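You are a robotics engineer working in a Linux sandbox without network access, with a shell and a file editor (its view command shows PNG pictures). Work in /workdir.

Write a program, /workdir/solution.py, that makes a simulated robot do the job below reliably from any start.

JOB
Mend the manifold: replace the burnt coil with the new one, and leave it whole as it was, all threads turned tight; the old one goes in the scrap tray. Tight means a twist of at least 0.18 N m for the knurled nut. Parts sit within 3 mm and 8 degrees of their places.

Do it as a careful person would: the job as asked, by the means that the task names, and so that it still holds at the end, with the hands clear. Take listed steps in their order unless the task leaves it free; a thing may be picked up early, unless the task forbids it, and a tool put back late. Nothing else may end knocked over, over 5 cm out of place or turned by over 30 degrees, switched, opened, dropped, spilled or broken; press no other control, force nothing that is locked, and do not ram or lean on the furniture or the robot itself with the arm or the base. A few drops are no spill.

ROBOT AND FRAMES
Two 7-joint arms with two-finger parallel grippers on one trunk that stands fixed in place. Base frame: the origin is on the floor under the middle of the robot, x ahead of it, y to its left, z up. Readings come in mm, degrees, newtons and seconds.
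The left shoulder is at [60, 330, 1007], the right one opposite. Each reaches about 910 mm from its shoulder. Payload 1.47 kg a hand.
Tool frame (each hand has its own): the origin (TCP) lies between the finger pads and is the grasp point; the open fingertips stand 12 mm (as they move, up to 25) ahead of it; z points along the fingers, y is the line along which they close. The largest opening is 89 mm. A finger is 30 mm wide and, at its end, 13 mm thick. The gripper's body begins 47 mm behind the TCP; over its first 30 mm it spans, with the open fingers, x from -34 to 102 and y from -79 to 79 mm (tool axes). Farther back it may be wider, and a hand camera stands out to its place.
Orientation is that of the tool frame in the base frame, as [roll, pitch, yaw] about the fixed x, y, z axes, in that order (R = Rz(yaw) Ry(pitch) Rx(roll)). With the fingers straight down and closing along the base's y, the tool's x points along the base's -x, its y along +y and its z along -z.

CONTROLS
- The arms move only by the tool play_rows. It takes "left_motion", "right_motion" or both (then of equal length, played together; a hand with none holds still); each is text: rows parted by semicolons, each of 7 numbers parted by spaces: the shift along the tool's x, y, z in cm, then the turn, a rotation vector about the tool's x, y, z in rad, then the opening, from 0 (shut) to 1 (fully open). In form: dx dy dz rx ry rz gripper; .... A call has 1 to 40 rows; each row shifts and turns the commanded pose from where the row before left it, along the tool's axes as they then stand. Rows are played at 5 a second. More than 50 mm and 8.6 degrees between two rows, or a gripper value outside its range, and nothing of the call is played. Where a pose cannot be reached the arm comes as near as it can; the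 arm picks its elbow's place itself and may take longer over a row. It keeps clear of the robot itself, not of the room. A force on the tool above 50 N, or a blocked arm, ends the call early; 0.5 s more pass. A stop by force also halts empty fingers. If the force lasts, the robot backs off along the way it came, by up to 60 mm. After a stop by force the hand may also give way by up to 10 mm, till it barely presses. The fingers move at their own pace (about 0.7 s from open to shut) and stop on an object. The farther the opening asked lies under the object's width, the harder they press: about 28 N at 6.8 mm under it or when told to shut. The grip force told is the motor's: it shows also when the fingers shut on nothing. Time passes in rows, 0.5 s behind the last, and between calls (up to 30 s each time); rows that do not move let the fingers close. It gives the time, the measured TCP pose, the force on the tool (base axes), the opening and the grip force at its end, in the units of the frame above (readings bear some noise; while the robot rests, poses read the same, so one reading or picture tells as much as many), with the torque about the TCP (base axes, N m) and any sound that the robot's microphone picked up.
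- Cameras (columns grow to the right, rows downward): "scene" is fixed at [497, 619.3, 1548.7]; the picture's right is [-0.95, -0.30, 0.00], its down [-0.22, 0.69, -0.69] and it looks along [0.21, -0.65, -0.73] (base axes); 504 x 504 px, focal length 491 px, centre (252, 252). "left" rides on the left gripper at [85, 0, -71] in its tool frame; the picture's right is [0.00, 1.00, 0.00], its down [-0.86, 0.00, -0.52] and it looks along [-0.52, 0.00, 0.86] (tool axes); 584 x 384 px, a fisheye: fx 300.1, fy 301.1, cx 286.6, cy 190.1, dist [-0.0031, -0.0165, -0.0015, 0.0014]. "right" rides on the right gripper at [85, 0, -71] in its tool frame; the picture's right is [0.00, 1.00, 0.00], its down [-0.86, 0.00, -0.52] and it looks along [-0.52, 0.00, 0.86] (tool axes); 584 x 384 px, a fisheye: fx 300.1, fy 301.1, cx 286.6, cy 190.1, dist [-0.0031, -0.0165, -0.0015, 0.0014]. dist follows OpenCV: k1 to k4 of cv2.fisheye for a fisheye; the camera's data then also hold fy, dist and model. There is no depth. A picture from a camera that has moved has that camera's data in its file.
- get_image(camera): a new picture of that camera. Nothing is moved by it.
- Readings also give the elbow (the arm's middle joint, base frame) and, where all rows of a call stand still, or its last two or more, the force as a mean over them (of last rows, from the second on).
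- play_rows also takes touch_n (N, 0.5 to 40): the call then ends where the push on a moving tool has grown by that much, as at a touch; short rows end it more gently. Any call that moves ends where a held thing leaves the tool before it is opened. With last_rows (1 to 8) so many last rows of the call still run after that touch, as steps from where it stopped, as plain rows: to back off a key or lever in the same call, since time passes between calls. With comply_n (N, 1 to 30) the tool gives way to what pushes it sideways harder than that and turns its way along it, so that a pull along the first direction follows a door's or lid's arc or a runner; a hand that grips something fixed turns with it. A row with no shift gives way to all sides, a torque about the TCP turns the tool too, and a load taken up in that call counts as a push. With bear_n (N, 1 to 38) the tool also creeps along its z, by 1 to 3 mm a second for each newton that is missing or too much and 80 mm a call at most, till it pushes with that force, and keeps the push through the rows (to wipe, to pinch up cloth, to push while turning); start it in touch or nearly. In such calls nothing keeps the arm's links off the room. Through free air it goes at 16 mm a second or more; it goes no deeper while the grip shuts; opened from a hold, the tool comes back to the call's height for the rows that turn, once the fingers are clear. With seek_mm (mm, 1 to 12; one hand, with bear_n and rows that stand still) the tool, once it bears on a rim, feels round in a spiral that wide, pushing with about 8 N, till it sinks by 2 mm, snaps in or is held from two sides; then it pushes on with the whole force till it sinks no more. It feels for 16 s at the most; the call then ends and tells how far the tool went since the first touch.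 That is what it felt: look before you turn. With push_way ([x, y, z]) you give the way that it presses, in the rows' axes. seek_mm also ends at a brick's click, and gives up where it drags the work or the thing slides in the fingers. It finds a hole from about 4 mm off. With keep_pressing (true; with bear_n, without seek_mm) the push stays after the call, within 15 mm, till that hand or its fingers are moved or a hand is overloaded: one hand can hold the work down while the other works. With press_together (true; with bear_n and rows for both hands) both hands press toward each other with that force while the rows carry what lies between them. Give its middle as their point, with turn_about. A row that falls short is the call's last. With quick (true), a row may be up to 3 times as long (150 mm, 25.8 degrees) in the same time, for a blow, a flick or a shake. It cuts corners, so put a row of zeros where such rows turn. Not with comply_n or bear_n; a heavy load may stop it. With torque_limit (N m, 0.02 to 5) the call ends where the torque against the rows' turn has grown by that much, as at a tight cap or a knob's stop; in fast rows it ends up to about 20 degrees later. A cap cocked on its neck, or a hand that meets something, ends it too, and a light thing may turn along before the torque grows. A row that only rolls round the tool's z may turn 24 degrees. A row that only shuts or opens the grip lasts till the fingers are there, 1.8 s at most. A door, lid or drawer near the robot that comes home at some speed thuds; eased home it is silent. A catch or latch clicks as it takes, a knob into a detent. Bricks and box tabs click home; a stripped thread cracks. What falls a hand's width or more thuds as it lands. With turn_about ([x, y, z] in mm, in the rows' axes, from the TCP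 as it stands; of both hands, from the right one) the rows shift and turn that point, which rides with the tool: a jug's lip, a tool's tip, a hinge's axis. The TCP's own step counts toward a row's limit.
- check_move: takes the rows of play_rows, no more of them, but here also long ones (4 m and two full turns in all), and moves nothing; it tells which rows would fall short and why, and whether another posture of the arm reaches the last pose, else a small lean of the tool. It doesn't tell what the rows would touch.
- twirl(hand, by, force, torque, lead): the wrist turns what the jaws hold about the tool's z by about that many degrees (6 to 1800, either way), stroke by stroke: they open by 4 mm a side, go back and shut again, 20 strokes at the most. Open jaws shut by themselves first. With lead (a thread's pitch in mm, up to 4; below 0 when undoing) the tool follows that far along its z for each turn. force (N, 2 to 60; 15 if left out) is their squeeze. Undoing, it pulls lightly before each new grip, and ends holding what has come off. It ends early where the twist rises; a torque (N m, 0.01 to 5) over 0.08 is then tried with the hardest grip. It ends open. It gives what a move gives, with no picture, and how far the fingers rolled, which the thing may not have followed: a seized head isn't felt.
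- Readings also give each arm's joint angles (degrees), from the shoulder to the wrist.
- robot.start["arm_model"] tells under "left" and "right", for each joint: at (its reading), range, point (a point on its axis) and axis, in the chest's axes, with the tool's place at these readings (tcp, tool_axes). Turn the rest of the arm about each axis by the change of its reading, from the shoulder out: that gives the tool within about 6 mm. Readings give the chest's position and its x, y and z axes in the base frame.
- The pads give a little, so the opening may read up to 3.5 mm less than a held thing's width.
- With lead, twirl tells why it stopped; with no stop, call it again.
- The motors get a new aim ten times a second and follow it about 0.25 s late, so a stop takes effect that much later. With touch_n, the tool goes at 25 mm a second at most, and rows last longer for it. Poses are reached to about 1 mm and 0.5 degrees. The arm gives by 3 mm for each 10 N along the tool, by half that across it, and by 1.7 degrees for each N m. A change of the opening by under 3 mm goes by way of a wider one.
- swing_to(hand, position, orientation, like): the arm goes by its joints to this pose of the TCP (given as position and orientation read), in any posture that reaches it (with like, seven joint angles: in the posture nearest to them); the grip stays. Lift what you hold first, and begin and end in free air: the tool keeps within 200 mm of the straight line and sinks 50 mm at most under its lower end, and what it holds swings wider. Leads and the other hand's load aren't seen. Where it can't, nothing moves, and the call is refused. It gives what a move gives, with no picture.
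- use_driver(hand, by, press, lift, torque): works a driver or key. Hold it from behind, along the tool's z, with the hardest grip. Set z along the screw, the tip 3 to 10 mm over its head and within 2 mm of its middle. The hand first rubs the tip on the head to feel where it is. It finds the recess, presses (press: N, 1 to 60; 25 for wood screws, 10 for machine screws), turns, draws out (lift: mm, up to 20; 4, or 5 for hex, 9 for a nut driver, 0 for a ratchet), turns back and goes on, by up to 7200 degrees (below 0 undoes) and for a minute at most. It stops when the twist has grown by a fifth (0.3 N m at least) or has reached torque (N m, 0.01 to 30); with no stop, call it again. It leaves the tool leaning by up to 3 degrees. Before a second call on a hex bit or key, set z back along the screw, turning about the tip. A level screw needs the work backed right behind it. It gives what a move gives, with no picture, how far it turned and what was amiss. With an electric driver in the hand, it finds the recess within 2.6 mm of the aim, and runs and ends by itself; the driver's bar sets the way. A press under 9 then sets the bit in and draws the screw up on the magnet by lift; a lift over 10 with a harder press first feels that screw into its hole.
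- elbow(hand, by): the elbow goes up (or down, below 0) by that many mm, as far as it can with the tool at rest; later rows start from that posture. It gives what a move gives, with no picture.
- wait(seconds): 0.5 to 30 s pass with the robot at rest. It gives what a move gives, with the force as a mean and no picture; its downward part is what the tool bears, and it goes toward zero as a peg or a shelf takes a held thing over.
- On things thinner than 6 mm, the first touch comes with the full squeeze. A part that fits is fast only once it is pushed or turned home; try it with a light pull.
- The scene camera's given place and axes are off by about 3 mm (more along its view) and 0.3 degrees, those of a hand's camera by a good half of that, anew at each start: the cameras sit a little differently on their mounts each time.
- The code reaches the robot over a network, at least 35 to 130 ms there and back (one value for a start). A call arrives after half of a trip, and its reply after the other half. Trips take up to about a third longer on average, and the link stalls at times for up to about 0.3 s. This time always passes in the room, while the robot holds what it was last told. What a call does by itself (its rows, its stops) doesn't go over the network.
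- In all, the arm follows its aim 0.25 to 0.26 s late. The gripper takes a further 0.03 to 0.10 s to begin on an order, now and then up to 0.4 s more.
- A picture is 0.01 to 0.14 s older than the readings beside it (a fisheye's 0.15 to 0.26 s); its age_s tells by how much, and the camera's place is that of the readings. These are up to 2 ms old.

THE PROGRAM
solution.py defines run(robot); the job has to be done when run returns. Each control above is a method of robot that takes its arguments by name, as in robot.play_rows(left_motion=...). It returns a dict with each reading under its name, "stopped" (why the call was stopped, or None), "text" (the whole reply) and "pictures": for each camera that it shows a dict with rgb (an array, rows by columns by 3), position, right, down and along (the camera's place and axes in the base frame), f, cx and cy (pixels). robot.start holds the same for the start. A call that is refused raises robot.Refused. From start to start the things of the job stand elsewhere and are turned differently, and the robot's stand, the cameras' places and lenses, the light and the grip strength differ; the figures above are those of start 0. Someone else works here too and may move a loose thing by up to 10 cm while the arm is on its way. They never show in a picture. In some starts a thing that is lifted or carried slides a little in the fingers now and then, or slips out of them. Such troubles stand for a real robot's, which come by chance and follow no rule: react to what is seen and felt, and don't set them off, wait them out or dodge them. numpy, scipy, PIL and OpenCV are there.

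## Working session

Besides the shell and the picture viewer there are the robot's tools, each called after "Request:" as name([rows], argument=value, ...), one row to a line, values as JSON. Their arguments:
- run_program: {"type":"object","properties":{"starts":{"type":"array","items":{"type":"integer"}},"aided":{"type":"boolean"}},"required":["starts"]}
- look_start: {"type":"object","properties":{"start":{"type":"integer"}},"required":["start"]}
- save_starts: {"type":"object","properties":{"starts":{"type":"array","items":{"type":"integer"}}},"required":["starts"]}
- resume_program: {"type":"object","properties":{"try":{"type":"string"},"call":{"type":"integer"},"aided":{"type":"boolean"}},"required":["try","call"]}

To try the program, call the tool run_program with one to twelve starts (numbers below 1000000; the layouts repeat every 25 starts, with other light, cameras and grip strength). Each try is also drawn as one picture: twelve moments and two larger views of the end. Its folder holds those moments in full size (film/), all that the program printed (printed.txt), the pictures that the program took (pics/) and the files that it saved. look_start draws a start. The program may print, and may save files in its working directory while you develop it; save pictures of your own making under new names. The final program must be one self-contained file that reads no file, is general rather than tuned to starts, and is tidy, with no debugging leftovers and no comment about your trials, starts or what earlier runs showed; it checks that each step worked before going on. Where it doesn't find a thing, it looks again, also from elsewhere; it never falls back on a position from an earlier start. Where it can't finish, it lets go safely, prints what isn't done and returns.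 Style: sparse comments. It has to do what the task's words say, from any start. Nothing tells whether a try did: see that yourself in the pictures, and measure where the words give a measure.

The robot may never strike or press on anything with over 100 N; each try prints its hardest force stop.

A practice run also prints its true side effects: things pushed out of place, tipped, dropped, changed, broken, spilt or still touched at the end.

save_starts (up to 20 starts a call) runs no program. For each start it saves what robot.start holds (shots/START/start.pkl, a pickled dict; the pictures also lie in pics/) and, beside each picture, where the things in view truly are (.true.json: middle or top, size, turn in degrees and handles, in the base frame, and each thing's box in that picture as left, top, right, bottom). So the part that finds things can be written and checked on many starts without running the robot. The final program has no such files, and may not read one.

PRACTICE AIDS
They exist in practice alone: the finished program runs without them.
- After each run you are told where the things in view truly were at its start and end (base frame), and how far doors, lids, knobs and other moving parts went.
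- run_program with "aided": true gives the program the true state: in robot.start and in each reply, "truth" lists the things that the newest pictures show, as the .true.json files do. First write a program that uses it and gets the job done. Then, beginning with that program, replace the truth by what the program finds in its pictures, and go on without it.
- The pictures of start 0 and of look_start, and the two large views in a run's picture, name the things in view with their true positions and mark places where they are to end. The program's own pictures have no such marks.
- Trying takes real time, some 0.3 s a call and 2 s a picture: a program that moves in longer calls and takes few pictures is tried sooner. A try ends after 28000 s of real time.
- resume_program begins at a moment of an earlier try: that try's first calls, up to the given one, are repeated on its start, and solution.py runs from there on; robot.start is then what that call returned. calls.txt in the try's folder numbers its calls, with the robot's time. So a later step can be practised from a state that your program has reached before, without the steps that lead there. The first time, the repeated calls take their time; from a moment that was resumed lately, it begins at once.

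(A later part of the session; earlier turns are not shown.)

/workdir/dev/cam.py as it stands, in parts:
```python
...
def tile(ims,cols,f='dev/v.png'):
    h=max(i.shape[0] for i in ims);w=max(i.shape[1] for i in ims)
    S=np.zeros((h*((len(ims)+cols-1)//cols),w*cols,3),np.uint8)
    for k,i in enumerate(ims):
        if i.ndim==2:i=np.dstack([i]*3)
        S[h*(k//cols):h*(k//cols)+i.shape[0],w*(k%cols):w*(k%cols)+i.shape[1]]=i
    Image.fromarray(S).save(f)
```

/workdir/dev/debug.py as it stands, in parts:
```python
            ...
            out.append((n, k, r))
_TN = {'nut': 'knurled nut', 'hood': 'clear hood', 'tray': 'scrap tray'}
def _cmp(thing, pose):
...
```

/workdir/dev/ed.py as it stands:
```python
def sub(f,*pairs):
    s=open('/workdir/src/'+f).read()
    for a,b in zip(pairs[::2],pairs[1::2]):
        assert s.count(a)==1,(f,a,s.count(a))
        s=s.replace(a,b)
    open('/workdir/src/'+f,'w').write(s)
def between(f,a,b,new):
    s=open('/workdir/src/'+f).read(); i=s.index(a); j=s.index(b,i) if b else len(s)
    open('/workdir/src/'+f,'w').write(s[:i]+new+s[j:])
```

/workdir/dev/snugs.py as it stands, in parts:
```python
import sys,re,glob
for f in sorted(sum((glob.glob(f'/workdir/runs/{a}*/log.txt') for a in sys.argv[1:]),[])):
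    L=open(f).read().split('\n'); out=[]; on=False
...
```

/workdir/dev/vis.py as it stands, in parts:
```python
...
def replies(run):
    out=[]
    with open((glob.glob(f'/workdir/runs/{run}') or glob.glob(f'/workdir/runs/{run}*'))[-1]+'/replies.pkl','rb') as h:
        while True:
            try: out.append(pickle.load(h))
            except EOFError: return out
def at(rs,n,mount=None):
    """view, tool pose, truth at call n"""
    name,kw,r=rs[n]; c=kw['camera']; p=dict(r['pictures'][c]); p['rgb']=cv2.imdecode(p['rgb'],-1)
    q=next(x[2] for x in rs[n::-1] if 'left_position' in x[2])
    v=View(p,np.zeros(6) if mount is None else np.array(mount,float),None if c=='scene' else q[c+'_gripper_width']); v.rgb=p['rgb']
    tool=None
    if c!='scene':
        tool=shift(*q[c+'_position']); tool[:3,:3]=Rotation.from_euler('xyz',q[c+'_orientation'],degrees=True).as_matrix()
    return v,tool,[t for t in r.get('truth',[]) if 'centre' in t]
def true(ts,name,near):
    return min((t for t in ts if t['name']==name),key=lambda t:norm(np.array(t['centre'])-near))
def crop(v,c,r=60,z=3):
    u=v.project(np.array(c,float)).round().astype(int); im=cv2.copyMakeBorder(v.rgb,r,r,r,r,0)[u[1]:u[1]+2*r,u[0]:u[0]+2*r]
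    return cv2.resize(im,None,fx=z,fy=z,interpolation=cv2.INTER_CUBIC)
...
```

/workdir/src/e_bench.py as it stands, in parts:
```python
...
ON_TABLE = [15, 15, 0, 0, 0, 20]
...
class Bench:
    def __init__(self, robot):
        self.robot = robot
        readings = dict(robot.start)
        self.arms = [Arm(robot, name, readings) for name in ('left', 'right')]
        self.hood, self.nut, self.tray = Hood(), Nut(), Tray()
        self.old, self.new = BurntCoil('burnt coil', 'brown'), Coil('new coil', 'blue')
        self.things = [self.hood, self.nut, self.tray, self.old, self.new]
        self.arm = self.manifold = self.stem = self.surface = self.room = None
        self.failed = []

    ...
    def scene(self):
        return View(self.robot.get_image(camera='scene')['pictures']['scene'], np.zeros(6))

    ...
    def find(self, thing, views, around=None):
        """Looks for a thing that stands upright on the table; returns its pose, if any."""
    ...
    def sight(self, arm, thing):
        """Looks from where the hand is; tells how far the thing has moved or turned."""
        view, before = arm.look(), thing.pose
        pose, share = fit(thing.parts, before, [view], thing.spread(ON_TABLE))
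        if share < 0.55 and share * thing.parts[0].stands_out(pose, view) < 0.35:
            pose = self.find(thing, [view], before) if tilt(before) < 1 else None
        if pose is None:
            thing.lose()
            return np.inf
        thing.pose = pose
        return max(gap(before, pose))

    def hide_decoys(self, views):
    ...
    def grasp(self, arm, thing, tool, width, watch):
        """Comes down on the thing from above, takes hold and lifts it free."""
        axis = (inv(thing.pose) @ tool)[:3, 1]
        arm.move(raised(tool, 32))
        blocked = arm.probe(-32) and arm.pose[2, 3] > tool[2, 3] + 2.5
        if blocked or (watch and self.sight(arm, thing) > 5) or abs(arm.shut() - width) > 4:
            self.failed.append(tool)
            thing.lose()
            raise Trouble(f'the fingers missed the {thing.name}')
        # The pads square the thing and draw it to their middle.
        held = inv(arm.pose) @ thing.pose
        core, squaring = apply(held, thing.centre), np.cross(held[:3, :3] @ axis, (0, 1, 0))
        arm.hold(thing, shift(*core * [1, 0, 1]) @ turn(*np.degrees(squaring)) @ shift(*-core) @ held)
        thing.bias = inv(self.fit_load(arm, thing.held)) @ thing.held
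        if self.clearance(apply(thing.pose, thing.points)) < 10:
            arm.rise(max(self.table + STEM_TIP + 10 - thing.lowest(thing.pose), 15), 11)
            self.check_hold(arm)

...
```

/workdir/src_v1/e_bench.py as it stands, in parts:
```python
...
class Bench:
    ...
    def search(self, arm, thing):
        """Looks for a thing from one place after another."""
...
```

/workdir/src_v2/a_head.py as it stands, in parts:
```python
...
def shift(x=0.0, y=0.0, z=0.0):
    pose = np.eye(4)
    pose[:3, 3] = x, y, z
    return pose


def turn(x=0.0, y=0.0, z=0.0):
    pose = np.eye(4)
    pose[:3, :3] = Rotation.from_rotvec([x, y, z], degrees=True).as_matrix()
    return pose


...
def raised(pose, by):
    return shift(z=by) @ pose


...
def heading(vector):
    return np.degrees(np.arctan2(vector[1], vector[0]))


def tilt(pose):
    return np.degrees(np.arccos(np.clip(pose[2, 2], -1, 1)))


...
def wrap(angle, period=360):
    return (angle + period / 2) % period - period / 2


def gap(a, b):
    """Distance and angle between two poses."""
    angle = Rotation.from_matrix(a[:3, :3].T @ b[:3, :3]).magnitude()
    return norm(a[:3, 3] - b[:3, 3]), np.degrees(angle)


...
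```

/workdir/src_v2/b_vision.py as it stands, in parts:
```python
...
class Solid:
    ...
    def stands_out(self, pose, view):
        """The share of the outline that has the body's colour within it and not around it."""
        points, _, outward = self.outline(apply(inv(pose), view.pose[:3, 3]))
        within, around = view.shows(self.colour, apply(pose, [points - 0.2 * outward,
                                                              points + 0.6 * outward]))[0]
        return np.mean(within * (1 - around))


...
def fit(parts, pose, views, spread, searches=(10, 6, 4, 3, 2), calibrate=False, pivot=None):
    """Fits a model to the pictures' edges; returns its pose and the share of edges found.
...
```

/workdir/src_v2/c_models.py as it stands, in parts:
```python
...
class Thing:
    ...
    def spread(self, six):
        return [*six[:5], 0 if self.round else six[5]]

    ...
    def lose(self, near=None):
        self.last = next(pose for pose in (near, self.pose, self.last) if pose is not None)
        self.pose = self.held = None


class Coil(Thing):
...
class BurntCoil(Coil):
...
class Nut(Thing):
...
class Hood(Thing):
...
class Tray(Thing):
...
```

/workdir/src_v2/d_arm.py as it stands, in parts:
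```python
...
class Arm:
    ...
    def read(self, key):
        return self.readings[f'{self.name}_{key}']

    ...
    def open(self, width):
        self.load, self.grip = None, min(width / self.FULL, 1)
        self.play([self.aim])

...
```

View /workdir/dev/v.png

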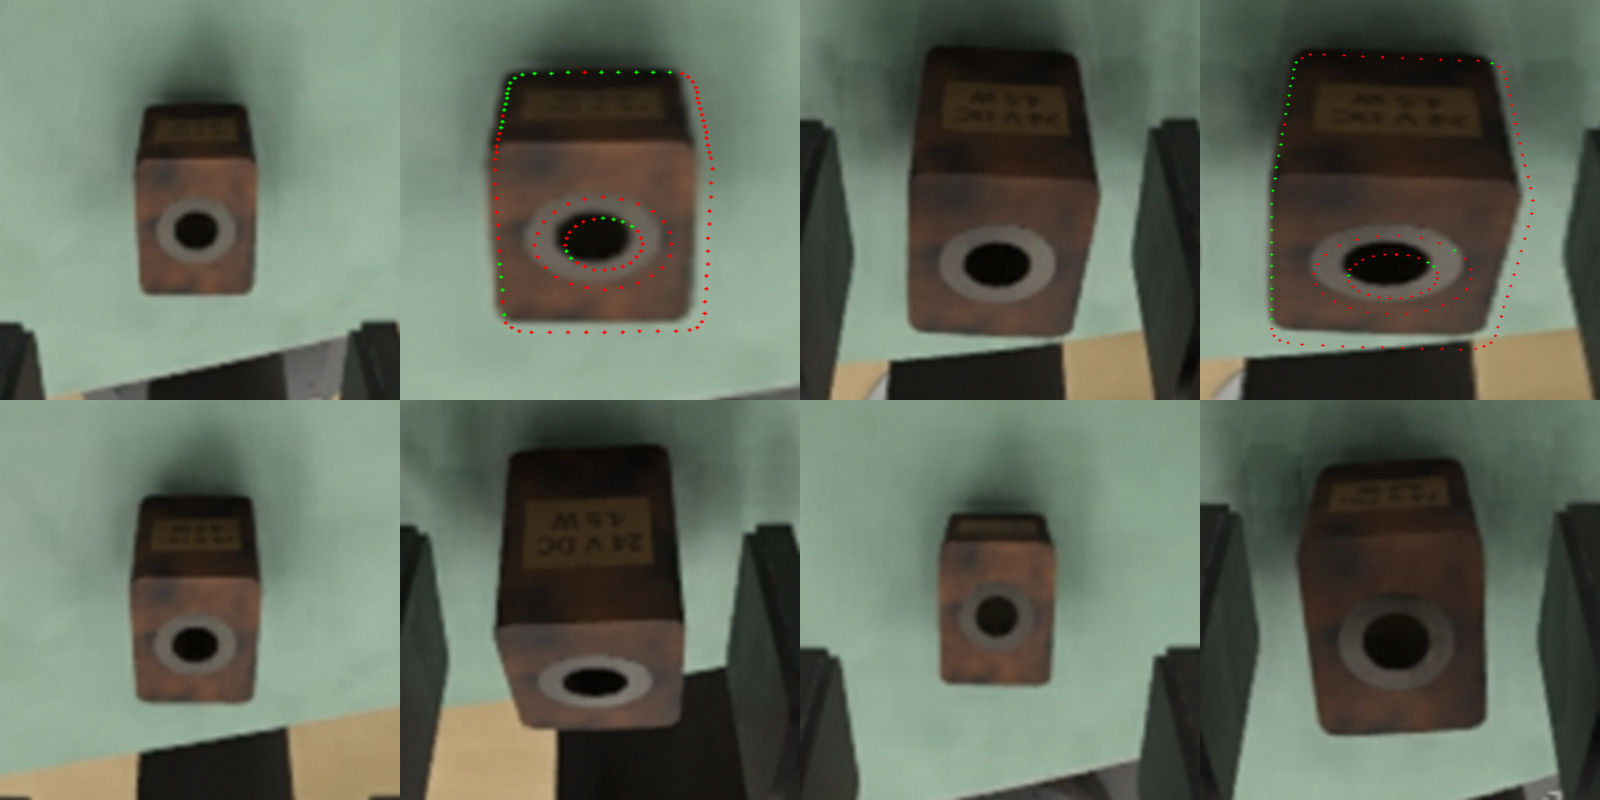

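```bash
cd /workdir; cat > dev/t1.py <<'EOF'
from vis import *
ims=[]
for run,name in (('037_start106','burnt coil'),('037_start100','new coil')):
    rs=replies(run); got={}
    for n in range(len(rs)):
        if rs[n][0]!='get_image' or rs[n][1]['camera']=='scene': continue
        ts=[t for t in rs[n][2].get('truth',[]) if 'centre' in t and t['name']==name]
        if not ts or abs(ts[0]['centre'][2]-756)>1: continue
        t=ts[0]; cam=np.array(rs[n][2]['pictures'][rs[n][1]['camera']]['position']); d=cam-t['centre']
        az=wrap(heading(d)-t['yaw']); k=int(round(az/90))%4
        sc=norm(d[:2])/norm(d)**2*np.cos(np.radians(wrap(az,90)))
        if k not in got or sc>got[k][0]: got[k]=(sc,n,t,az,norm(d))
    for k in range(4):
        if k not in got: ims.append(np.zeros((300,300,3),np.uint8)); continue
        _,n,t,az,dist=got[k]; v,_,_=at(rs,n); print(name,k,n,round(az),round(dist))
        ims.append(cv2.resize(crop(v,t['centre'],int(9000/dist),3),(300,300)))
tile(ims,4)
EOF
dev/py dev/t1.py
```

```text
burnt coil 0 149 17 173
burnt coil 1 164 88 125
burnt coil 2 120 -180 126
new coil 0 113 9 222
new coil 1 168 90 125
new coil 3 155 -50 185
```

View /workdir/dev/v.png

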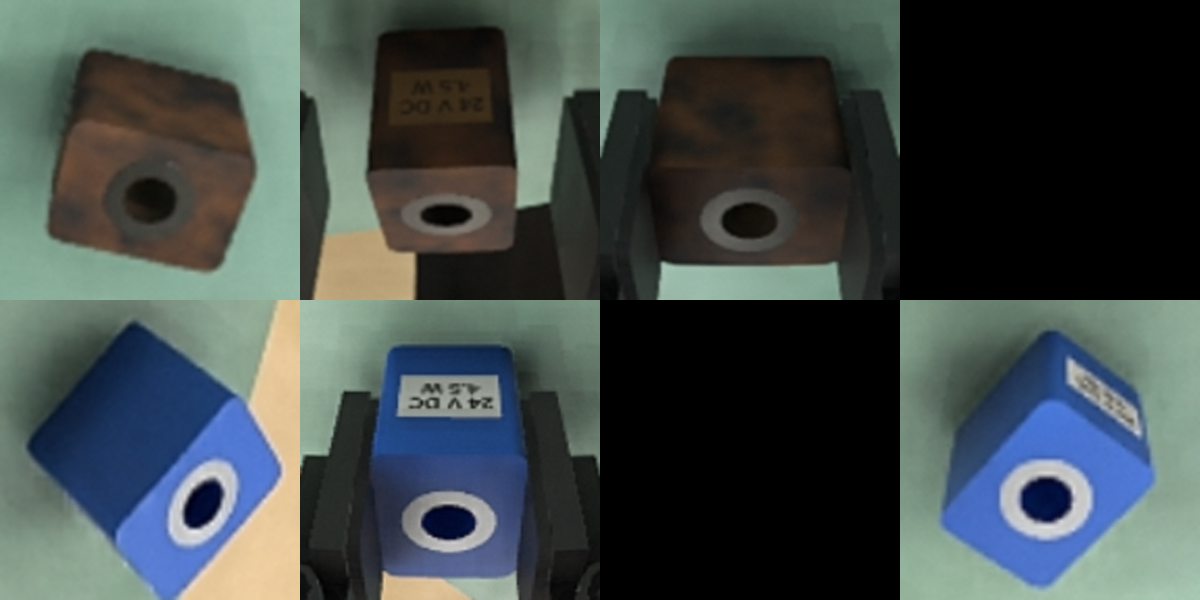

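```bash
cd /workdir; cat > dev/t2.py <<'EOF'
from vis import *
import re,collections
TH={'burnt coil':(BurntCoil('b','brown'),'burnt coil',16),'tray':(Tray(),'scrap tray',17.5),'new coil':(Coil('n','blue'),'new coil',16),'nut':(Nut(),'knurled nut',6.5),'hood':(Hood(),'clear hood',55)}
res=collections.defaultdict(list); rng=np.random.default_rng(0)
for d in sorted(glob.glob('/workdir/runs/03[267]_*')):
    run=d.split('/')[-1]; L=open(d+'/log.txt').read().split('\n'); rs=None; mount=None
    for i,l in enumerate(L):
        m=re.search(r'= inspect .*mount \[(.*)\]',l)
        if m: mount=np.array(m[1].split(),float)
        m=re.match(r'\s*(\d+)\s+\S+\s+sight (left|right) (.*)',l)
        if not m or mount is None: continue
        r=next((re.search(r'= sight \S+ .*?\((\S+) (\S+) (\S+) y(\S+) t(\S+)\)',x) for x in L[i:i+12] if '= sight' in x),None)
        if not r or 5<float(r[5])<175: continue
        rs=rs or replies(run); n=int(m[1])+2; th,name,h=TH[m[3]]
        v,tool,ts=at(rs,n,mount if m[2]=='left' else None)
        if not any(t['name']==name for t in ts): continue
        t=true(ts,name,np.array([float(r[1]),float(r[2]),750])); P=shift(*t['centre'][:2],739.6)@turn(z=t['yaw'])
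        if abs(t['centre'][2]-740-h)>2: continue
        G=P@shift(*rng.normal(0,.7,2))@turn(z=rng.normal(0,1)); near='near' if tool[2,3]<800+(60 if m[3]=='hood' else 0) else 'far'
        for z in (0,1,3):
            p,s=fit(th.parts,G,[v],th.spread([15,15,z,0,0,20]))
            res[m[2],m[3],near,z].append((norm(p[:2,3]-P[:2,3]),0 if th.round else gap(p,P)[1],s,th.parts[0].stands_out(p,v)))
for k in sorted(res):
    a=np.array(res[k]); print(k,len(a),'xy %.1f/%.1f yaw %.1f/%.1f share %.2f/%.2f so %.2f/%.2f'%(a[:,0].mean(),a[:,0].max(),a[:,1].mean(),a[:,1].max(),a[:,2].mean(),a[:,2].min(),a[:,3].mean(),a[:,3].min()))
EOF
dev/py dev/t2.py
```

```text
('left', 'hood', 'far', 0) 31 xy 0.6/1.4 yaw 0.2/0.6 share 0.94/0.87 so 0.96/0.75
('left', 'hood', 'far', 1) 31 xy 0.6/1.5 yaw 0.2/0.5 share 0.92/0.87 so 0.96/0.74
('left', 'hood', 'far', 3) 31 xy 0.6/1.5 yaw 0.2/0.5 share 0.92/0.87 so 0.96/0.74
('left', 'hood', 'near', 0) 31 xy 0.7/1.5 yaw 0.2/0.8 share 0.65/0.59 so 0.94/0.84
('left', 'hood', 'near', 1) 31 xy 0.7/1.5 yaw 0.3/1.0 share 0.68/0.62 so 0.94/0.83
('left', 'hood', 'near', 3) 31 xy 0.7/1.5 yaw 0.3/1.0 share 0.67/0.63 so 0.94/0.82
('left', 'new coil', 'far', 0) 34 xy 0.4/1.0 yaw 0.4/1.0 share 0.99/0.91 so 0.83/0.79
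('left', 'new coil', 'far', 1) 34 xy 0.5/1.3 yaw 0.4/1.1 share 0.99/0.91 so 0.83/0.79
('left', 'new coil', 'far', 3) 34 xy 0.5/1.4 yaw 0.4/1.1 share 0.99/0.91 so 0.83/0.79
('left', 'new coil', 'near', 0) 32 xy 0.5/1.1 yaw 0.3/1.5 share 0.99/0.87 so 0.93/0.57
('left', 'new coil', 'near', 1) 32 xy 0.6/1.3 yaw 0.3/1.7 share 0.99/0.87 so 0.92/0.57
('left', 'new coil', 'near', 3) 32 xy 0.6/1.4 yaw 0.3/1.7 share 0.99/0.87 so 0.92/0.57
('left', 'nut', 'far', 0) 36 xy 0.7/1.2 yaw 0.0/0.0 share 0.76/0.55 so 0.94/0.75
('left', 'nut', 'far', 1) 36 xy 0.6/1.3 yaw 0.0/0.0 share 0.76/0.60 so 0.94/0.76
('left', 'nut', 'far', 3) 36 xy 1.0/3.2 yaw 0.0/0.0 share 0.77/0.66 so 0.95/0.77
('left', 'nut', 'near', 0) 36 xy 0.6/1.2 yaw 0.0/0.0 share 0.79/0.65 so 0.87/0.71
('left', 'nut', 'near', 1) 36 xy 0.8/3.1 yaw 0.0/0.0 share 0.80/0.66 so 0.87/0.71
('left', 'nut', 'near', 3) 36 xy 0.9/4.4 yaw 0.0/0.0 share 0.80/0.66 so 0.87/0.71
('left', 'tray', 'far', 0) 49 xy 0.7/1.9 yaw 0.2/0.9 share 0.83/0.65 so 0.80/0.63
('left', 'tray', 'far', 1) 49 xy 0.7/2.0 yaw 0.2/0.6 share 0.85/0.66 so 0.80/0.63
('left', 'tray', 'far', 3) 49 xy 0.7/1.9 yaw 0.2/0.6 share 0.85/0.66 so 0.80/0.63
('right', 'burnt coil', 'far', 0) 14 xy 1.7/3.2 yaw 2.2/5.0 share 0.67/0.45 so 0.97/0.89
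('right', 'burnt coil', 'far', 1) 14 xy 2.2/3.5 yaw 0.4/1.1 share 0.84/0.71 so 0.98/0.95
('right', 'burnt coil', 'far', 3) 14 xy 2.8/4.4 yaw 0.2/0.6 share 0.86/0.77 so 0.98/0.96
('right', 'burnt coil', 'near', 0) 13 xy 2.2/4.5 yaw 2.7/7.7 share 0.54/0.37 so 0.94/0.85
('right', 'burnt coil', 'near', 1) 13 xy 2.4/3.7 yaw 0.2/0.5 share 0.84/0.67 so 0.94/0.82
('right', 'burnt coil', 'near', 3) 13 xy 2.5/3.8 yaw 0.2/0.5 share 0.84/0.67 so 0.94/0.81
('right', 'tray', 'far', 0) 18 xy 2.0/3.6 yaw 0.3/0.5 share 0.72/0.46 so 0.80/0.64
('right', 'tray', 'far', 1) 18 xy 2.3/3.7 yaw 0.3/0.7 share 0.85/0.71 so 0.80/0.63
('right', 'tray', 'far', 3) 18 xy 2.4/3.7 yaw 0.3/0.6 share 0.86/0.77 so 0.80/0.63
```

```bash
cd /workdir; for r in 107 24; do grep -E -B8 "locate burnt coil" runs/037_start$r/log.txt | grep -E "check_hold [0-9]|= sight|release" | tail -3 | sed 's/  */ /g' | cut -c1-170; done; grep -E "drag|dislodge" runs/03[67]*/log.txt | sed 's/  */ /g' | cut -c1-140 | head -20;  W=150 dev/lg 037_start109 207 226 all | grep -vE "IMG|fit " | cut -c1-150
```

```text
 104 176.8 = check_hold 0.56 nut held (0.3 -0.1 -26.8 y-46.1 t1.3) ERR [ 0.11 0.54 -0.55] yaw 0.0 tilt 0.4/1
 104 176.8 release left 739.75
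 127 208.4 = sight 0.14 tray (692.3 -146.4 739.7 y70.5 t0.0) ERR [0.28 0.59 0.25] yaw -0.5 tilt 0.0/0
 104 170.6 = check_hold 0.48 nut held (-0.1 -0.2 -27.1 y-39.7 t1.9) ERR [-0.48 0.08 -0.28] yaw 0.0 tilt 0.3/1
 104 170.6 release left 739.52
 127 201.1 = sight 0.09 tray (664.2 -165.4 739.5 y90.9 t0.0) ERR [0.24 0.56 0.02] yaw -0.1 tilt 0.0/0
runs/036_start22/log.txt: 161 244.0 dislodge [588. 428. 841.62]
runs/036_start22/log.txt: 171 259.4 dislodge [564. 476. 805.62]
runs/036_start22/log.txt: 181 273.4 dislodge [544. 528. 769.62]
runs/036_start22/log.txt: 202 305.9 dislodge [588. 428. 841.62]
runs/036_start22/log.txt: 212 319.9 dislodge [568. 476. 805.62]
runs/036_start22/log.txt: 222 333.9 dislodge [544. 524. 769.62]
runs/036_start22/log.txt: 243 362.5 dislodge [1021.88 601.63 759.19]
runs/036_start22/log.txt: 244 366.1 drag left new coil
runs/036_start22/log.txt: 267 391.7 dislodge [1026.41 556.03 755.04]
runs/036_start22/log.txt: 268 395.1 drag left new coil
runs/036_start22/log.txt: 291 420.8 dislodge [1088. 548. 769.62]
runs/036_start22/log.txt: 301 435.1 dislodge [1020.66 558.43 758.54]
runs/036_start22/log.txt: 302 438.1 drag left new coil
runs/036_start22/log.txt: 325 465.1 dislodge [560. 616. 805.62]
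runs/036_start22/log.txt: 335 482.9 dislodge [1032. 600. 769.62]
runs/036_start22/log.txt: 345 496.4 dislodge [1088. 548. 757.62]
runs/036_start22/log.txt: 366 525.5 dislodge [588. 432. 841.62]
runs/036_start22/log.txt: 376 539.5 dislodge [568. 480. 805.62]
runs/036_start22/log.txt: 386 553.2 dislodge [544. 528. 769.62]
runs/036_start22/log.txt: 407 581.3 dislodge [1020.98 597.49 759.72]
 207 321.4 > l 12 [676.7,100.8,919.5] j7 -65.6 F [0.4,0.4,0.5] tz -0.01 w 88.5 0.0 
 208 322.2 > l 1 [676.7,101.0,919.3] j7 -65.4 F [0.02,-0.27,0.03] tz 0.0 w 88.5 0.1 
 209 322.2 recognise nut . [676. 100. 829.65]
 209 322.2 = recognise None nut 
 209 322.2 dislodge [676. 100. 829.65]
 210 324.4 > l 1 [676.7,101.0,919.4] j7 -65.4 F [0.01,0.01,0.3] tz 0.02 w 88.5 0.0 
 211 326.6 > l 8 [640.5,200.7,866.2] j7 -73.0 F [1.0,-0.5,0.1] tz -0.01 w 88.5 0.0 
 212 327.5 > l 1 [640.5,200.7,866.3] j7 -73.0 F [0.32,0.03,-0.06] tz 0.0 w 88.5 0.0 
 214 330.8 > l 12 [639.5,200.3,871.4] j7 11.6 F [-1.1,0.4,-0.4] tz 0.0 w 88.5 0.1 
 215 331.6 > l 1 [639.6,200.4,871.6] j7 11.4 F [-0.35,-0.25,0.05] tz 0.0 w 88.5 0.1 
 217 335.3 > l 14 [639.7,201.2,866.4] j7 94.8 F [0.1,-0.7,1.0] tz 0.02 w 88.5 0.1 
 218 336.1 > l 1 [639.4,201.4,866.2] j7 94.8 F [0.3,0.17,0.22] tz 0.0 w 88.5 0.1 
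 219 336.1 recognise nut . [640. 200. 757.65]
 219 336.1 = recognise (671.1 206.5 752.9 y178.3 t90.2) nut ERR [-0.65 0.26 -0.14] yaw 0.0 tilt 90.2/90
 219 336.1 = locate True nut (671.1 206.5 752.9 y178.3 t90.2) ERR [-0.65 0.26 -0.14] yaw 0.0 tilt 90.2/90
 219 336.1 fetch left nut
 219 336.1 locate nut
 219 336.1 choose_grasp left nut
 219 336.1 dislodge [671.35 213.26 752.86]
 220 339.6 > l 1 [639.4,201.3,866.2] j7 94.8 F [0.08,-0.16,-0.01] tz -0.03 w 88.5 0.0 
 220 339.6 drag left nut
 221 341.2 > l 1 [639.4,201.3,866.2] j7 94.8 F [-0.05,0.14,0.11] tz 0.04 w 0.0 23.1 
 222 343.0 > l 6 [672.4,225.5,831.7] j7 91.1 F [0.0,-0.9,-0.6] tz -0.01 w 0.0 22.8 
 223 346.1 > l 14 {touch_n: 3.0} [672.1,224.3,789.3] j7 90.5 F [0.0,0.7,-0.4] tz 0.02 w 0.0 22.7 @12 TOUCH 
 224 349.0 > l 11 {bear_n: 4} [671.9,263.8,780.7] j7 86.8 F [0.6,-0.3,-0.1] tz 0.02 w 0.0 22.4 
 225 350.8 > l 6 [671.2,265.7,882.2] j7 88.6 F [0.9,0.3,0.6] tz -0.03 w 0.0 22.6 
 225 350.8 TROUBLE the nut could not be taken up
 225 350.8 STATE 7
 225 350.8 make_safe
 226 352.5 > l 5 [670.9,265.6,979.0] j7 90.1 F [0.5,-0.3,-0.4] tz -0.01 w 0.0 22.6 
 226 352.5 fit_nut
 226 352.5 start_nut
 226 352.5 take_nut
 226 352.5 locate nut
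```

```bash
cd /workdir; for r in 107 24 102; do awk '$1>=117 && $1<=127' runs/037_start$r/log.txt | grep -E "check_hold [0-9]|release|TOUCH" | tail -3 | sed 's/  */ /g' | cut -c1-170; done; W=150 dev/lg 037_start109 177 206 all | grep -E "recognise|locate|TROUBLE|>.*w 0.0" | cut -c1-150
```

```text
 121 203.5 > l 13 {'touch_n': 3.0} [671.3, -143.8, 783.8] j7 28.5 F [0.3, 0.6, -0.4] tz 0.05 w 33.9 27.1 stopped in row 11 (left hand): TOUCH 
 123 204.4 = check_hold 1.25 burnt coil held (-1.1 0.0 -38.8 y0.4 t3.9) ERR [-0.67 0.31 -1.2 ] yaw 0.4 tilt 18.9/15
 123 204.4 release left 743.75
 121 196.3 > l 13 {'touch_n': 3.0} [660.1, -164.1, 782.9] j7 32.0 F [-0.3, 0.0, -0.6] tz -0.01 w 34.1 28.6 stopped in row 11 (left hand): TOUCH 
 123 197.1 = check_hold 1.74 burnt coil held (0.0 0.6 -37.1 y0.2 t0.5) ERR [-0.17 -0.1 -0.33] yaw 0.1 tilt 17.7/17
 123 197.1 release left 743.52
 121 206.3 > l 13 {'touch_n': 3.0} [712.7, -101.9, 784.1] j7 24.4 F [-0.4, -0.2, 0.1] tz -0.01 w 34.1 28.3 stopped in row 11 (left hand): TOUCH 
 123 207.1 = check_hold 1.30 burnt coil held (-0.6 -0.1 -38.9 y179.7 t0.9) ERR [ 1.01 0.11 -0.57] yaw -0.5 tilt 19.2/18
 123 207.1 release left 743.38
 177 279.1 > l 14 [663.4,149.3,897.2] j7 30.0 F [-0.9,-1.4,-0.4] tz 0.04 w 0.0 22.4 @11 the held thing left the tool 
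 177 279.1 TROUBLE the nut slipped out of the fingers
 178 280.7 > l 5 [663.7,153.2,978.5] j7 30.2 F [0.3,-1.3,-0.5] tz 0.02 w 0.0 22.5 
 178 280.7 locate nut
 199 308.4 recognise nut . [672. 212. 757.65]
 199 308.4 = recognise None nut 
```

```bash
cd /workdir; cat > dev/tmp2.py <<'EOF'
exec(open('/workdir/dev/ed.py').read())
sub('e_bench.py', '''        pose, share = fit(thing.parts, before, [view], thing.spread(ON_TABLE))
        if share < 0.55 and share * thing.parts[0].stands_out(pose, view) < 0.35:
            pose = self.find(thing, [view], before) if tilt(before) < 1 else None
        if pose is None:
            thing.lose()
            return np.inf
        thing.pose = pose
        return max(gap(before, pose))
''', '''        spread = thing.spread(ON_TABLE)
        spread[2] = 0 if arm is self.arm else 2     # the other hand's camera is not calibrated
        pose, share = fit(thing.parts, before, [view], spread)
        if share > 0.55 or share * thing.parts[0].stands_out(pose, view) > 0.35:
            pose = raised(pose, before[2, 3] - pose[2, 3])
        else:
            pose = self.find(thing, [view], before) if tilt(before) < 1 else None
        if pose is None:
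            thing.lose()
            return np.inf
        thing.pose = pose
        return max(gap(before, pose))
''', '''        axis = (inv(thing.pose) @ tool)[:3, 1]
''', '''        axis = (inv(thing.pose) @ tool)[:3, 1]
        watch = watch and all(gap(tool, other)[0] > 15 for other in self.failed)
''')
EOF
python3 dev/tmp2.py; dev/build
```

```text
1747 solution.py
```

Request:
run_program(starts=[106,110,111,112,113,114,115,116,117,118,119,120], aided=true)

```text
start 106: the program ran to its end; ended at 438 s after 276 calls; force stops 0; side effects: none; picture: runs/038_start106/film.png
truly, at the start (base frame, mm): coil middle [675.0, 108.0, 812.0], turned -90.0 degrees; new coil middle [643.0, 332.0, 756.0], turned -46.0 degrees; coil middle [675.0, -8.0, 812.0], turned -90.0 degrees; clear hood middle [675.0, 50.0, 819.0], turned -90.0 degrees; knurled nut middle [675.0, 108.0, 834.0], turned -90.0 degrees; knurled nut middle [675.0, 50.0, 834.0], turned -90.0 degrees; knurled nut middle [675.0, -8.0, 834.0], turned -90.0 degrees; burnt coil middle [675.0, 50.0, 812.0], turned -90.0 degrees; scrap tray top [736.0, -207.0, 744.0], turned -80.0 degrees
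truly, at the end (base frame, mm): coil middle [675.0, 108.0, 812.0], turned -90.0 degrees; new coil middle [676.0, 50.0, 812.0], turned -93.0 degrees; coil middle [675.0, -8.0, 812.0], turned -90.0 degrees; clear hood middle [676.0, 49.0, 819.0], turned -90.0 degrees; knurled nut middle [675.0, 108.0, 834.0], turned -90.0 degrees; knurled nut middle [675.0, 50.0, 834.0], turned -148.0 degrees; knurled nut middle [675.0, -8.0, 834.0], turned -90.0 degrees; burnt coil middle [734.0, -203.0, 760.0], turned -91.0 degrees; scrap tray top [736.0, -207.0, 744.0], turned -80.0 degrees
The manifold is mended.
calls 276 time 438 cpu 18

start 110: the program ran to its end; ended at 422 s after 271 calls; force stops 0; side effects: none; picture: runs/038_start110/film.png
truly, at the start (base frame, mm): coil middle [675.0, 158.0, 812.0], turned -90.0 degrees; new coil middle [627.0, 296.0, 756.0], turned -108.0 degrees; coil middle [675.0, 42.0, 812.0], turned -90.0 degrees; clear hood middle [675.0, 100.0, 819.0], turned -90.0 degrees; knurled nut middle [675.0, 158.0, 834.0], turned -90.0 degrees; knurled nut middle [675.0, 100.0, 834.0], turned -90.0 degrees; knurled nut middle [675.0, 42.0, 834.0], turned -90.0 degrees; burnt coil middle [675.0, 100.0, 812.0], turned -90.0 degrees; scrap tray top [667.0, -191.0, 744.0], turned -72.0 degrees; scrap tray middle [667.0, -191.0, 757.0], turned -72.0 degrees
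truly, at the end (base frame, mm): coil middle [675.0, 158.0, 812.0], turned -90.0 degrees; new coil middle [674.0, 100.0, 812.0], turned -93.0 degrees; coil middle [675.0, 42.0, 812.0], turned -90.0 degrees; clear hood middle [675.0, 99.0, 819.0], turned -90.0 degrees; knurled nut middle [675.0, 158.0, 834.0], turned -90.0 degrees; knurled nut middle [675.0, 100.0, 834.0], turned -160.0 degrees; knurled nut middle [675.0, 42.0, 834.0], turned -90.0 degrees; burnt coil middle [662.0, -183.0, 760.0], turned 105.0 degrees; scrap tray top [667.0, -191.0, 744.0], turned -72.0 degrees
  found burnt coil (677.6 -179.0 759.2 y106.4 t89.1) ERR [ 0.23 -0.5  -0.59] yaw 1.4 tilt 89.1/0
The manifold is mended.
calls 271 time 422 cpu 19

start 111: the program ran to its end; ended at 378 s after 249 calls; force stops 0; side effects: none; picture: runs/038_start111/film.png
truly, at the start (base frame, mm): coil middle [675.0, 108.0, 812.0], turned -90.0 degrees; new coil middle [568.0, 240.0, 756.0], turned 71.0 degrees; coil middle [675.0, -8.0, 812.0], turned -90.0 degrees; clear hood middle [675.0, 50.0, 819.0], turned -90.0 degrees; knurled nut middle [675.0, 108.0, 834.0], turned -90.0 degrees; knurled nut middle [675.0, 50.0, 834.0], turned -90.0 degrees; knurled nut middle [675.0, -8.0, 834.0], turned -90.0 degrees; burnt coil middle [675.0, 50.0, 812.0], turned -90.0 degrees; scrap tray top [593.0, -175.0, 744.0], turned -122.0 degrees; scrap tray middle [593.0, -175.0, 757.0], turned -122.0 degrees
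truly, at the end (base frame, mm): coil middle [675.0, 108.0, 812.0], turned -90.0 degrees; new coil middle [675.0, 50.0, 812.0], turned 89.0 degrees; coil middle [675.0, -8.0, 812.0], turned -90.0 degrees; clear hood middle [676.0, 49.0, 819.0], turned -90.0 degrees; knurled nut middle [675.0, 108.0, 834.0], turned -90.0 degrees; knurled nut middle [675.0, 50.0, 834.0], turned -148.0 degrees; knurled nut middle [675.0, -8.0, 834.0], turned -90.0 degrees; burnt coil middle [593.0, -171.0, 760.0], turned 150.0 degrees; scrap tray top [593.0, -175.0, 744.0], turned -122.0 degrees
The manifold is mended.
calls 249 time 378 cpu 14

start 112: the program ran to its end; ended at 422 s after 288 calls; force stops 0; side effects: none; picture: runs/038_start112/film.png
truly, at the start (base frame, mm): coil middle [675.0, 308.0, 812.0], turned -90.0 degrees; new coil middle [571.0, 393.0, 756.0], turned -126.0 degrees; coil middle [675.0, 192.0, 812.0], turned -90.0 degrees; clear hood middle [675.0, 250.0, 819.0], turned -90.0 degrees; knurled nut middle [675.0, 308.0, 834.0], turned -90.0 degrees; knurled nut middle [675.0, 250.0, 834.0], turned -90.0 degrees; knurled nut middle [675.0, 192.0, 834.0], turned -90.0 degrees; burnt coil middle [675.0, 250.0, 812.0], turned -90.0 degrees; scrap tray top [699.0, 28.0, 744.0], turned -83.0 degrees; scrap tray middle [699.0, 28.0, 757.0], turned -83.0 degrees
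truly, at the end (base frame, mm): coil middle [675.0, 308.0, 812.0], turned -90.0 degrees; new coil middle [675.0, 250.0, 812.0], turned -93.0 degrees; coil middle [675.0, 192.0, 812.0], turned -90.0 degrees; clear hood middle [674.0, 250.0, 819.0], turned -90.0 degrees; knurled nut middle [675.0, 308.0, 834.0], turned -90.0 degrees; knurled nut middle [675.0, 250.0, 834.0], turned -151.0 degrees; knurled nut middle [675.0, 192.0, 834.0], turned -90.0 degrees; burnt coil middle [699.0, 26.0, 760.0], turned -165.0 degrees; scrap tray top [699.0, 28.0, 744.0], turned -83.0 degrees
243 362s TROUBLE the hood slipped out of the fingers
  found hood (648.4 564.3 739.7 y-91.0 t0.0) ERR [ 0.35 -0.69  0.25] yaw 0.0 tilt 0.0/0
The manifold is mended.
calls 288 time 422 cpu 19

start 113: the program ran to its end; ended at 627 s after 427 calls; force stops 0; side effects: none; picture: runs/038_start113/film.png
truly, at the start (base frame, mm): coil middle [675.0, 208.0, 812.0], turned -90.0 degrees; new coil middle [746.0, 341.0, 756.0], turned 162.0 degrees; coil middle [675.0, 92.0, 812.0], turned -90.0 degrees; clear hood middle [675.0, 150.0, 819.0], turned -90.0 degrees; knurled nut middle [675.0, 208.0, 834.0], turned -90.0 degrees; knurled nut middle [675.0, 150.0, 834.0], turned -90.0 degrees; knurled nut middle [675.0, 92.0, 834.0], turned -90.0 degrees; burnt coil middle [675.0, 150.0, 812.0], turned -90.0 degrees; scrap tray top [690.0, -92.0, 744.0], turned -67.0 degrees
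truly, at the end (base frame, mm): coil middle [675.0, 208.0, 812.0], turned -90.0 degrees; new coil middle [676.0, 150.0, 812.0], turned 90.0 degrees; coil middle [675.0, 92.0, 812.0], turned -90.0 degrees; clear hood middle [675.0, 150.0, 819.0], turned -90.0 degrees; knurled nut middle [675.0, 208.0, 834.0], turned -90.0 degrees; knurled nut middle [675.0, 150.0, 834.0], turned 72.0 degrees; knurled nut middle [675.0, 92.0, 834.0], turned -90.0 degrees; burnt coil middle [688.0, -95.0, 760.0], turned 180.0 degrees; scrap tray top [690.0, -92.0, 744.0], turned -67.0 degrees
161 244s TROUBLE the fingers missed the nut
  found nut (728.1 327.7 739.7 y59.5 t0.0) ERR [ 1.06 -0.3   0.53] yaw 0.0 tilt 0.0/0
196 289s TROUBLE the nut slipped out of the fingers
  found nut (799.8 340.8 739.7 y74.5 t0.0) ERR [ 0.8  -0.23  0.53] yaw 0.0 tilt 0.0/180
257 369s TROUBLE the nut slides over the thread: it is the wrong way up
258 372s TROUBLE the nut slipped out of the fingers
  found nut (686.2 317.3 753.3 y53.5 t180.0) ERR [0.18 0.28 0.53] yaw 0.0 tilt 180.0/180
  found nut (690.1 339.5 753.2 y-137.5 t89.9) ERR [ 0.55 -0.48  0.25] yaw 0.0 tilt 89.9/90
The manifold is mended.
calls 427 time 627 cpu 30

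start 114: the program ran to its end; ended at 436 s after 287 calls; force stops 0; side effects: none; picture: runs/038_start114/film.png
truly, at the start (base frame, mm): coil middle [675.0, 308.0, 812.0], turned -90.0 degrees; new coil middle [579.0, 341.0, 756.0], turned 17.0 degrees; coil middle [675.0, 192.0, 812.0], turned -90.0 degrees; clear hood middle [675.0, 250.0, 819.0], turned -90.0 degrees; knurled nut middle [675.0, 308.0, 834.0], turned -90.0 degrees; knurled nut middle [675.0, 250.0, 834.0], turned -90.0 degrees; knurled nut middle [675.0, 192.0, 834.0], turned -90.0 degrees; burnt coil middle [675.0, 250.0, 812.0], turned -90.0 degrees; scrap tray top [693.0, -29.0, 744.0], turned -130.0 degrees; scrap tray middle [693.0, -29.0, 757.0], turned -130.0 degrees
truly, at the end (base frame, mm): coil middle [675.0, 308.0, 812.0], turned -90.0 degrees; new coil middle [676.0, 250.0, 812.0], turned -93.0 degrees; coil middle [675.0, 192.0, 812.0], turned -90.0 degrees; clear hood middle [676.0, 249.0, 819.0], turned -90.0 degrees; knurled nut middle [675.0, 308.0, 834.0], turned -90.0 degrees; knurled nut middle [675.0, 250.0, 834.0], turned 86.0 degrees; knurled nut middle [675.0, 192.0, 834.0], turned -90.0 degrees; burnt coil middle [694.0, -29.0, 760.0], turned -45.0 degrees; scrap tray top [693.0, -29.0, 744.0], turned -130.0 degrees
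241 371s TROUBLE the fingers missed the hood
  found hood (621.3 556.8 739.7 y-91.8 t0.0) ERR [ 0.3  -0.2   0.15] yaw 0.2 tilt 0.0/0
The manifold is mended.
calls 287 time 436 cpu 20

start 115: the program ran to its end; ended at 743 s after 475 calls; force stops 0; side effects: none; picture: runs/038_start115/film.png
truly, at the start (base frame, mm): coil middle [725.0, 258.0, 812.0], turned -90.0 degrees; new coil middle [622.0, 355.0, 756.0], turned -142.0 degrees; coil middle [725.0, 142.0, 812.0], turned -90.0 degrees; clear hood middle [725.0, 200.0, 819.0], turned -90.0 degrees; knurled nut middle [725.0, 258.0, 834.0], turned -90.0 degrees; knurled nut middle [725.0, 200.0, 834.0], turned -90.0 degrees; knurled nut middle [725.0, 142.0, 834.0], turned -90.0 degrees; burnt coil middle [725.0, 200.0, 812.0], turned -90.0 degrees; scrap tray top [631.0, -31.0, 744.0], turned -64.0 degrees; scrap tray middle [631.0, -31.0, 757.0], turned -64.0 degrees
truly, at the end (base frame, mm): coil middle [725.0, 258.0, 812.0], turned -90.0 degrees; new coil middle [726.0, 200.0, 812.0], turned -90.0 degrees; coil middle [725.0, 142.0, 812.0], turned -90.0 degrees; clear hood middle [724.0, 200.0, 819.0], turned -90.0 degrees; knurled nut middle [725.0, 258.0, 834.0], turned -90.0 degrees; knurled nut middle [725.0, 200.0, 834.0], turned -145.0 degrees; knurled nut middle [725.0, 142.0, 834.0], turned -90.0 degrees; burnt coil middle [631.0, -33.0, 760.0], turned -150.0 degrees; scrap tray top [631.0, -31.0, 744.0], turned -64.0 degrees
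101 170s TROUBLE the nut slipped out of the fingers
  found nut (692.3 334.8 743.5 y86.7 t9.5) ERR [-0.58 -0.1   1.19] yaw 0.0 tilt 9.5/169
205 318s TROUBLE the nut slipped out of the fingers
  found nut (702.8 355.5 739.7 y88.5 t0.0) ERR [-0.17 -0.55  0.52] yaw 0.0 tilt 0.0/180
249 379s TROUBLE the nut slides over the thread: it is the wrong way up
250 383s TROUBLE the nut slipped out of the fingers
  found nut (692.9 400.2 753.3 y-2.6 t180.0) ERR [-0.07 -0.77  0.52] yaw 0.0 tilt 180.0/180
  found nut (696.1 393.4 752.8 y36.6 t89.9) ERR [ 0.05 -0.16 -0.2 ] yaw 0.0 tilt 89.9/90
  found nut (699.3 406.6 754.6 y89.7 t109.3) ERR [ 0.94  1.47 -0.69] yaw 0.0 tilt 109.3/90
  found nut (688.5 402.7 739.7 y-105.0 t0.0) ERR [-0.52 -0.34  0.52] yaw 0.0 tilt 0.0/0
The manifold is mended.
calls 475 time 743 cpu 35

start 116: the program ran to its end; ended at 387 s after 249 calls; force stops 0; side effects: none; picture: runs/038_start116/film.png
truly, at the start (base frame, mm): coil middle [725.0, 308.0, 812.0], turned -90.0 degrees; new coil middle [835.0, 241.0, 756.0], turned -69.0 degrees; coil middle [725.0, 192.0, 812.0], turned -90.0 degrees; clear hood middle [725.0, 250.0, 819.0], turned -90.0 degrees; knurled nut middle [725.0, 308.0, 834.0], turned -90.0 degrees; knurled nut middle [725.0, 250.0, 834.0], turned -90.0 degrees; knurled nut middle [725.0, 192.0, 834.0], turned -90.0 degrees; burnt coil middle [725.0, 250.0, 812.0], turned -90.0 degrees; scrap tray top [604.0, 310.0, 744.0], turned -78.0 degrees; scrap tray middle [604.0, 310.0, 757.0], turned -78.0 degrees
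truly, at the end (base frame, mm): coil middle [725.0, 308.0, 812.0], turned -90.0 degrees; new coil middle [724.0, 250.0, 812.0], turned -93.0 degrees; coil middle [725.0, 192.0, 812.0], turned -90.0 degrees; clear hood middle [726.0, 250.0, 819.0], turned -90.0 degrees; knurled nut middle [725.0, 308.0, 834.0], turned -90.0 degrees; knurled nut middle [725.0, 250.0, 834.0], turned -149.0 degrees; knurled nut middle [725.0, 192.0, 834.0], turned -90.0 degrees; burnt coil middle [604.0, 312.0, 760.0], turned -150.0 degrees; scrap tray top [604.0, 310.0, 744.0], turned -78.0 degrees; scrap tray middle [604.0, 310.0, 757.0], turned -78.0 degrees
The manifold is mended.
calls 249 time 387 cpu 14

start 117: the program ran to its end; ended at 477 s after 307 calls; force stops 0; side effects: none; picture: runs/038_start117/film.png
truly, at the start (base frame, mm): coil middle [675.0, 208.0, 812.0], turned -90.0 degrees; new coil middle [520.0, 314.0, 756.0], turned 3.0 degrees; coil middle [675.0, 92.0, 812.0], turned -90.0 degrees; clear hood middle [675.0, 150.0, 819.0], turned -90.0 degrees; knurled nut middle [675.0, 208.0, 834.0], turned -90.0 degrees; knurled nut middle [675.0, 150.0, 834.0], turned -90.0 degrees; knurled nut middle [675.0, 92.0, 834.0], turned -90.0 degrees; burnt coil middle [675.0, 150.0, 812.0], turned -90.0 degrees; scrap tray top [778.0, -130.0, 744.0], turned -85.0 degrees; scrap tray middle [778.0, -130.0, 757.0], turned -85.0 degrees
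truly, at the end (base frame, mm): coil middle [675.0, 208.0, 812.0], turned -90.0 degrees; new coil middle [675.0, 150.0, 812.0], turned -90.0 degrees; coil middle [675.0, 92.0, 812.0], turned -90.0 degrees; clear hood middle [675.0, 149.0, 819.0], turned -90.0 degrees; knurled nut middle [675.0, 208.0, 834.0], turned -90.0 degrees; knurled nut middle [675.0, 150.0, 834.0], turned -97.0 degrees; knurled nut middle [675.0, 92.0, 834.0], turned -90.0 degrees; burnt coil middle [785.0, -130.0, 757.0], turned -1.0 degrees; scrap tray top [778.0, -130.0, 744.0], turned -85.0 degrees
  found burnt coil (801.4 -130.8 758.2 y-61.4 t92.0) ERR [ 0.45 -0.62  0.68] yaw -60.4 tilt 92.0/90
162 260s TROUBLE the new coil slipped out of the fingers
  found new coil (590.1 238.2 739.7 y-36.2 t0.0) ERR [ 0.1  -0.82 -0.29] yaw -0.2 tilt 0.0/0
The manifold is mended.
calls 307 time 477 cpu 22

start 118: the program ran to its end; ended at 557 s after 365 calls; force stops 0; side effects: none; picture: runs/038_start118/film.png
truly, at the start (base frame, mm): coil middle [675.0, 208.0, 812.0], turned -90.0 degrees; new coil middle [545.0, 257.0, 756.0], turned 77.0 degrees; coil middle [675.0, 92.0, 812.0], turned -90.0 degrees; clear hood middle [675.0, 150.0, 819.0], turned -90.0 degrees; knurled nut middle [675.0, 208.0, 834.0], turned -90.0 degrees; knurled nut middle [675.0, 150.0, 834.0], turned -90.0 degrees; knurled nut middle [675.0, 92.0, 834.0], turned -90.0 degrees; burnt coil middle [675.0, 150.0, 812.0], turned -90.0 degrees; scrap tray top [646.0, -123.0, 744.0], turned -107.0 degrees; scrap tray middle [646.0, -123.0, 757.0], turned -107.0 degrees
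truly, at the end (base frame, mm): coil middle [675.0, 208.0, 812.0], turned -90.0 degrees; new coil middle [675.0, 150.0, 812.0], turned 88.0 degrees; coil middle [675.0, 92.0, 812.0], turned -90.0 degrees; clear hood middle [675.0, 149.0, 819.0], turned -90.0 degrees; knurled nut middle [675.0, 208.0, 834.0], turned -90.0 degrees; knurled nut middle [675.0, 150.0, 834.0], turned -179.0 degrees; knurled nut middle [675.0, 92.0, 834.0], turned -90.0 degrees; burnt coil middle [647.0, -125.0, 761.0], turned -96.0 degrees; scrap tray top [646.0, -123.0, 744.0], turned -107.0 degrees
117 184s TROUBLE the burnt coil slipped out of the fingers
  found burnt coil (693.8 -9.9 755.3 y129.9 t90.8) ERR [ 0.04  1.39 -1.91] yaw 0.9 tilt 90.8/90
  found burnt coil (662.8 -127.2 759.4 y81.5 t96.4) ERR [ 0.09  0.28 -3.38] yaw -2.5 tilt 96.4/90
The manifold is mended.
calls 365 time 557 cpu 37

start 119: the program ran to its end; ended at 447 s after 287 calls; force stops 0; side effects: none; picture: runs/038_start119/film.png
truly, at the start (base frame, mm): coil middle [675.0, 108.0, 812.0], turned -90.0 degrees; new coil middle [600.0, 348.0, 756.0], turned -128.0 degrees; coil middle [675.0, -8.0, 812.0], turned -90.0 degrees; clear hood middle [675.0, 50.0, 819.0], turned -90.0 degrees; knurled nut middle [675.0, 108.0, 834.0], turned -90.0 degrees; knurled nut middle [675.0, 50.0, 834.0], turned -90.0 degrees; knurled nut middle [675.0, -8.0, 834.0], turned -90.0 degrees; burnt coil middle [675.0, 50.0, 812.0], turned -90.0 degrees; scrap tray top [662.0, -195.0, 744.0], turned -84.0 degrees; scrap tray middle [662.0, -195.0, 757.0], turned -84.0 degrees
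truly, at the end (base frame, mm): coil middle [675.0, 108.0, 812.0], turned -90.0 degrees; new coil middle [675.0, 50.0, 812.0], turned -93.0 degrees; coil middle [675.0, -8.0, 812.0], turned -90.0 degrees; clear hood middle [674.0, 51.0, 819.0], turned -90.0 degrees; knurled nut middle [675.0, 108.0, 834.0], turned -90.0 degrees; knurled nut middle [675.0, 50.0, 834.0], turned -145.0 degrees; knurled nut middle [675.0, -8.0, 834.0], turned -90.0 degrees; burnt coil middle [672.0, -195.0, 760.0], turned -180.0 degrees; scrap tray top [662.0, -195.0, 744.0], turned -84.0 degrees
  found burnt coil (672.4 -194.6 772.3 y-178.1 t178.4) ERR [ 0.6   0.02 -3.69] yaw 1.9 tilt 178.4/0
The manifold is mended.
calls 287 time 447 cpu 19

start 120: the program ran to its end; ended at 440 s after 272 calls; force stops 0; side effects: none; picture: runs/038_start120/film.png
truly, at the start (base frame, mm): coil middle [675.0, 108.0, 812.0], turned -90.0 degrees; new coil middle [543.0, 210.0, 756.0], turned -125.0 degrees; coil middle [675.0, -8.0, 812.0], turned -90.0 degrees; clear hood middle [675.0, 50.0, 819.0], turned -90.0 degrees; knurled nut middle [675.0, 108.0, 834.0], turned -90.0 degrees; knurled nut middle [675.0, 50.0, 834.0], turned -90.0 degrees; knurled nut middle [675.0, -8.0, 834.0], turned -90.0 degrees; burnt coil middle [675.0, 50.0, 812.0], turned -90.0 degrees; scrap tray top [719.0, -196.0, 744.0], turned -81.0 degrees
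truly, at the end (base frame, mm): coil middle [675.0, 108.0, 812.0], turned -90.0 degrees; new coil middle [676.0, 50.0, 812.0], turned -93.0 degrees; coil middle [675.0, -8.0, 812.0], turned -90.0 degrees; clear hood middle [675.0, 51.0, 819.0], turned -90.0 degrees; knurled nut middle [675.0, 108.0, 834.0], turned -90.0 degrees; knurled nut middle [675.0, 50.0, 834.0], turned -43.0 degrees; knurled nut middle [675.0, -8.0, 834.0], turned -90.0 degrees; burnt coil middle [722.0, -194.0, 760.0], turned -90.0 degrees; scrap tray top [719.0, -196.0, 744.0], turned -81.0 degrees
The manifold is mended.
calls 272 time 440 cpu 16
```

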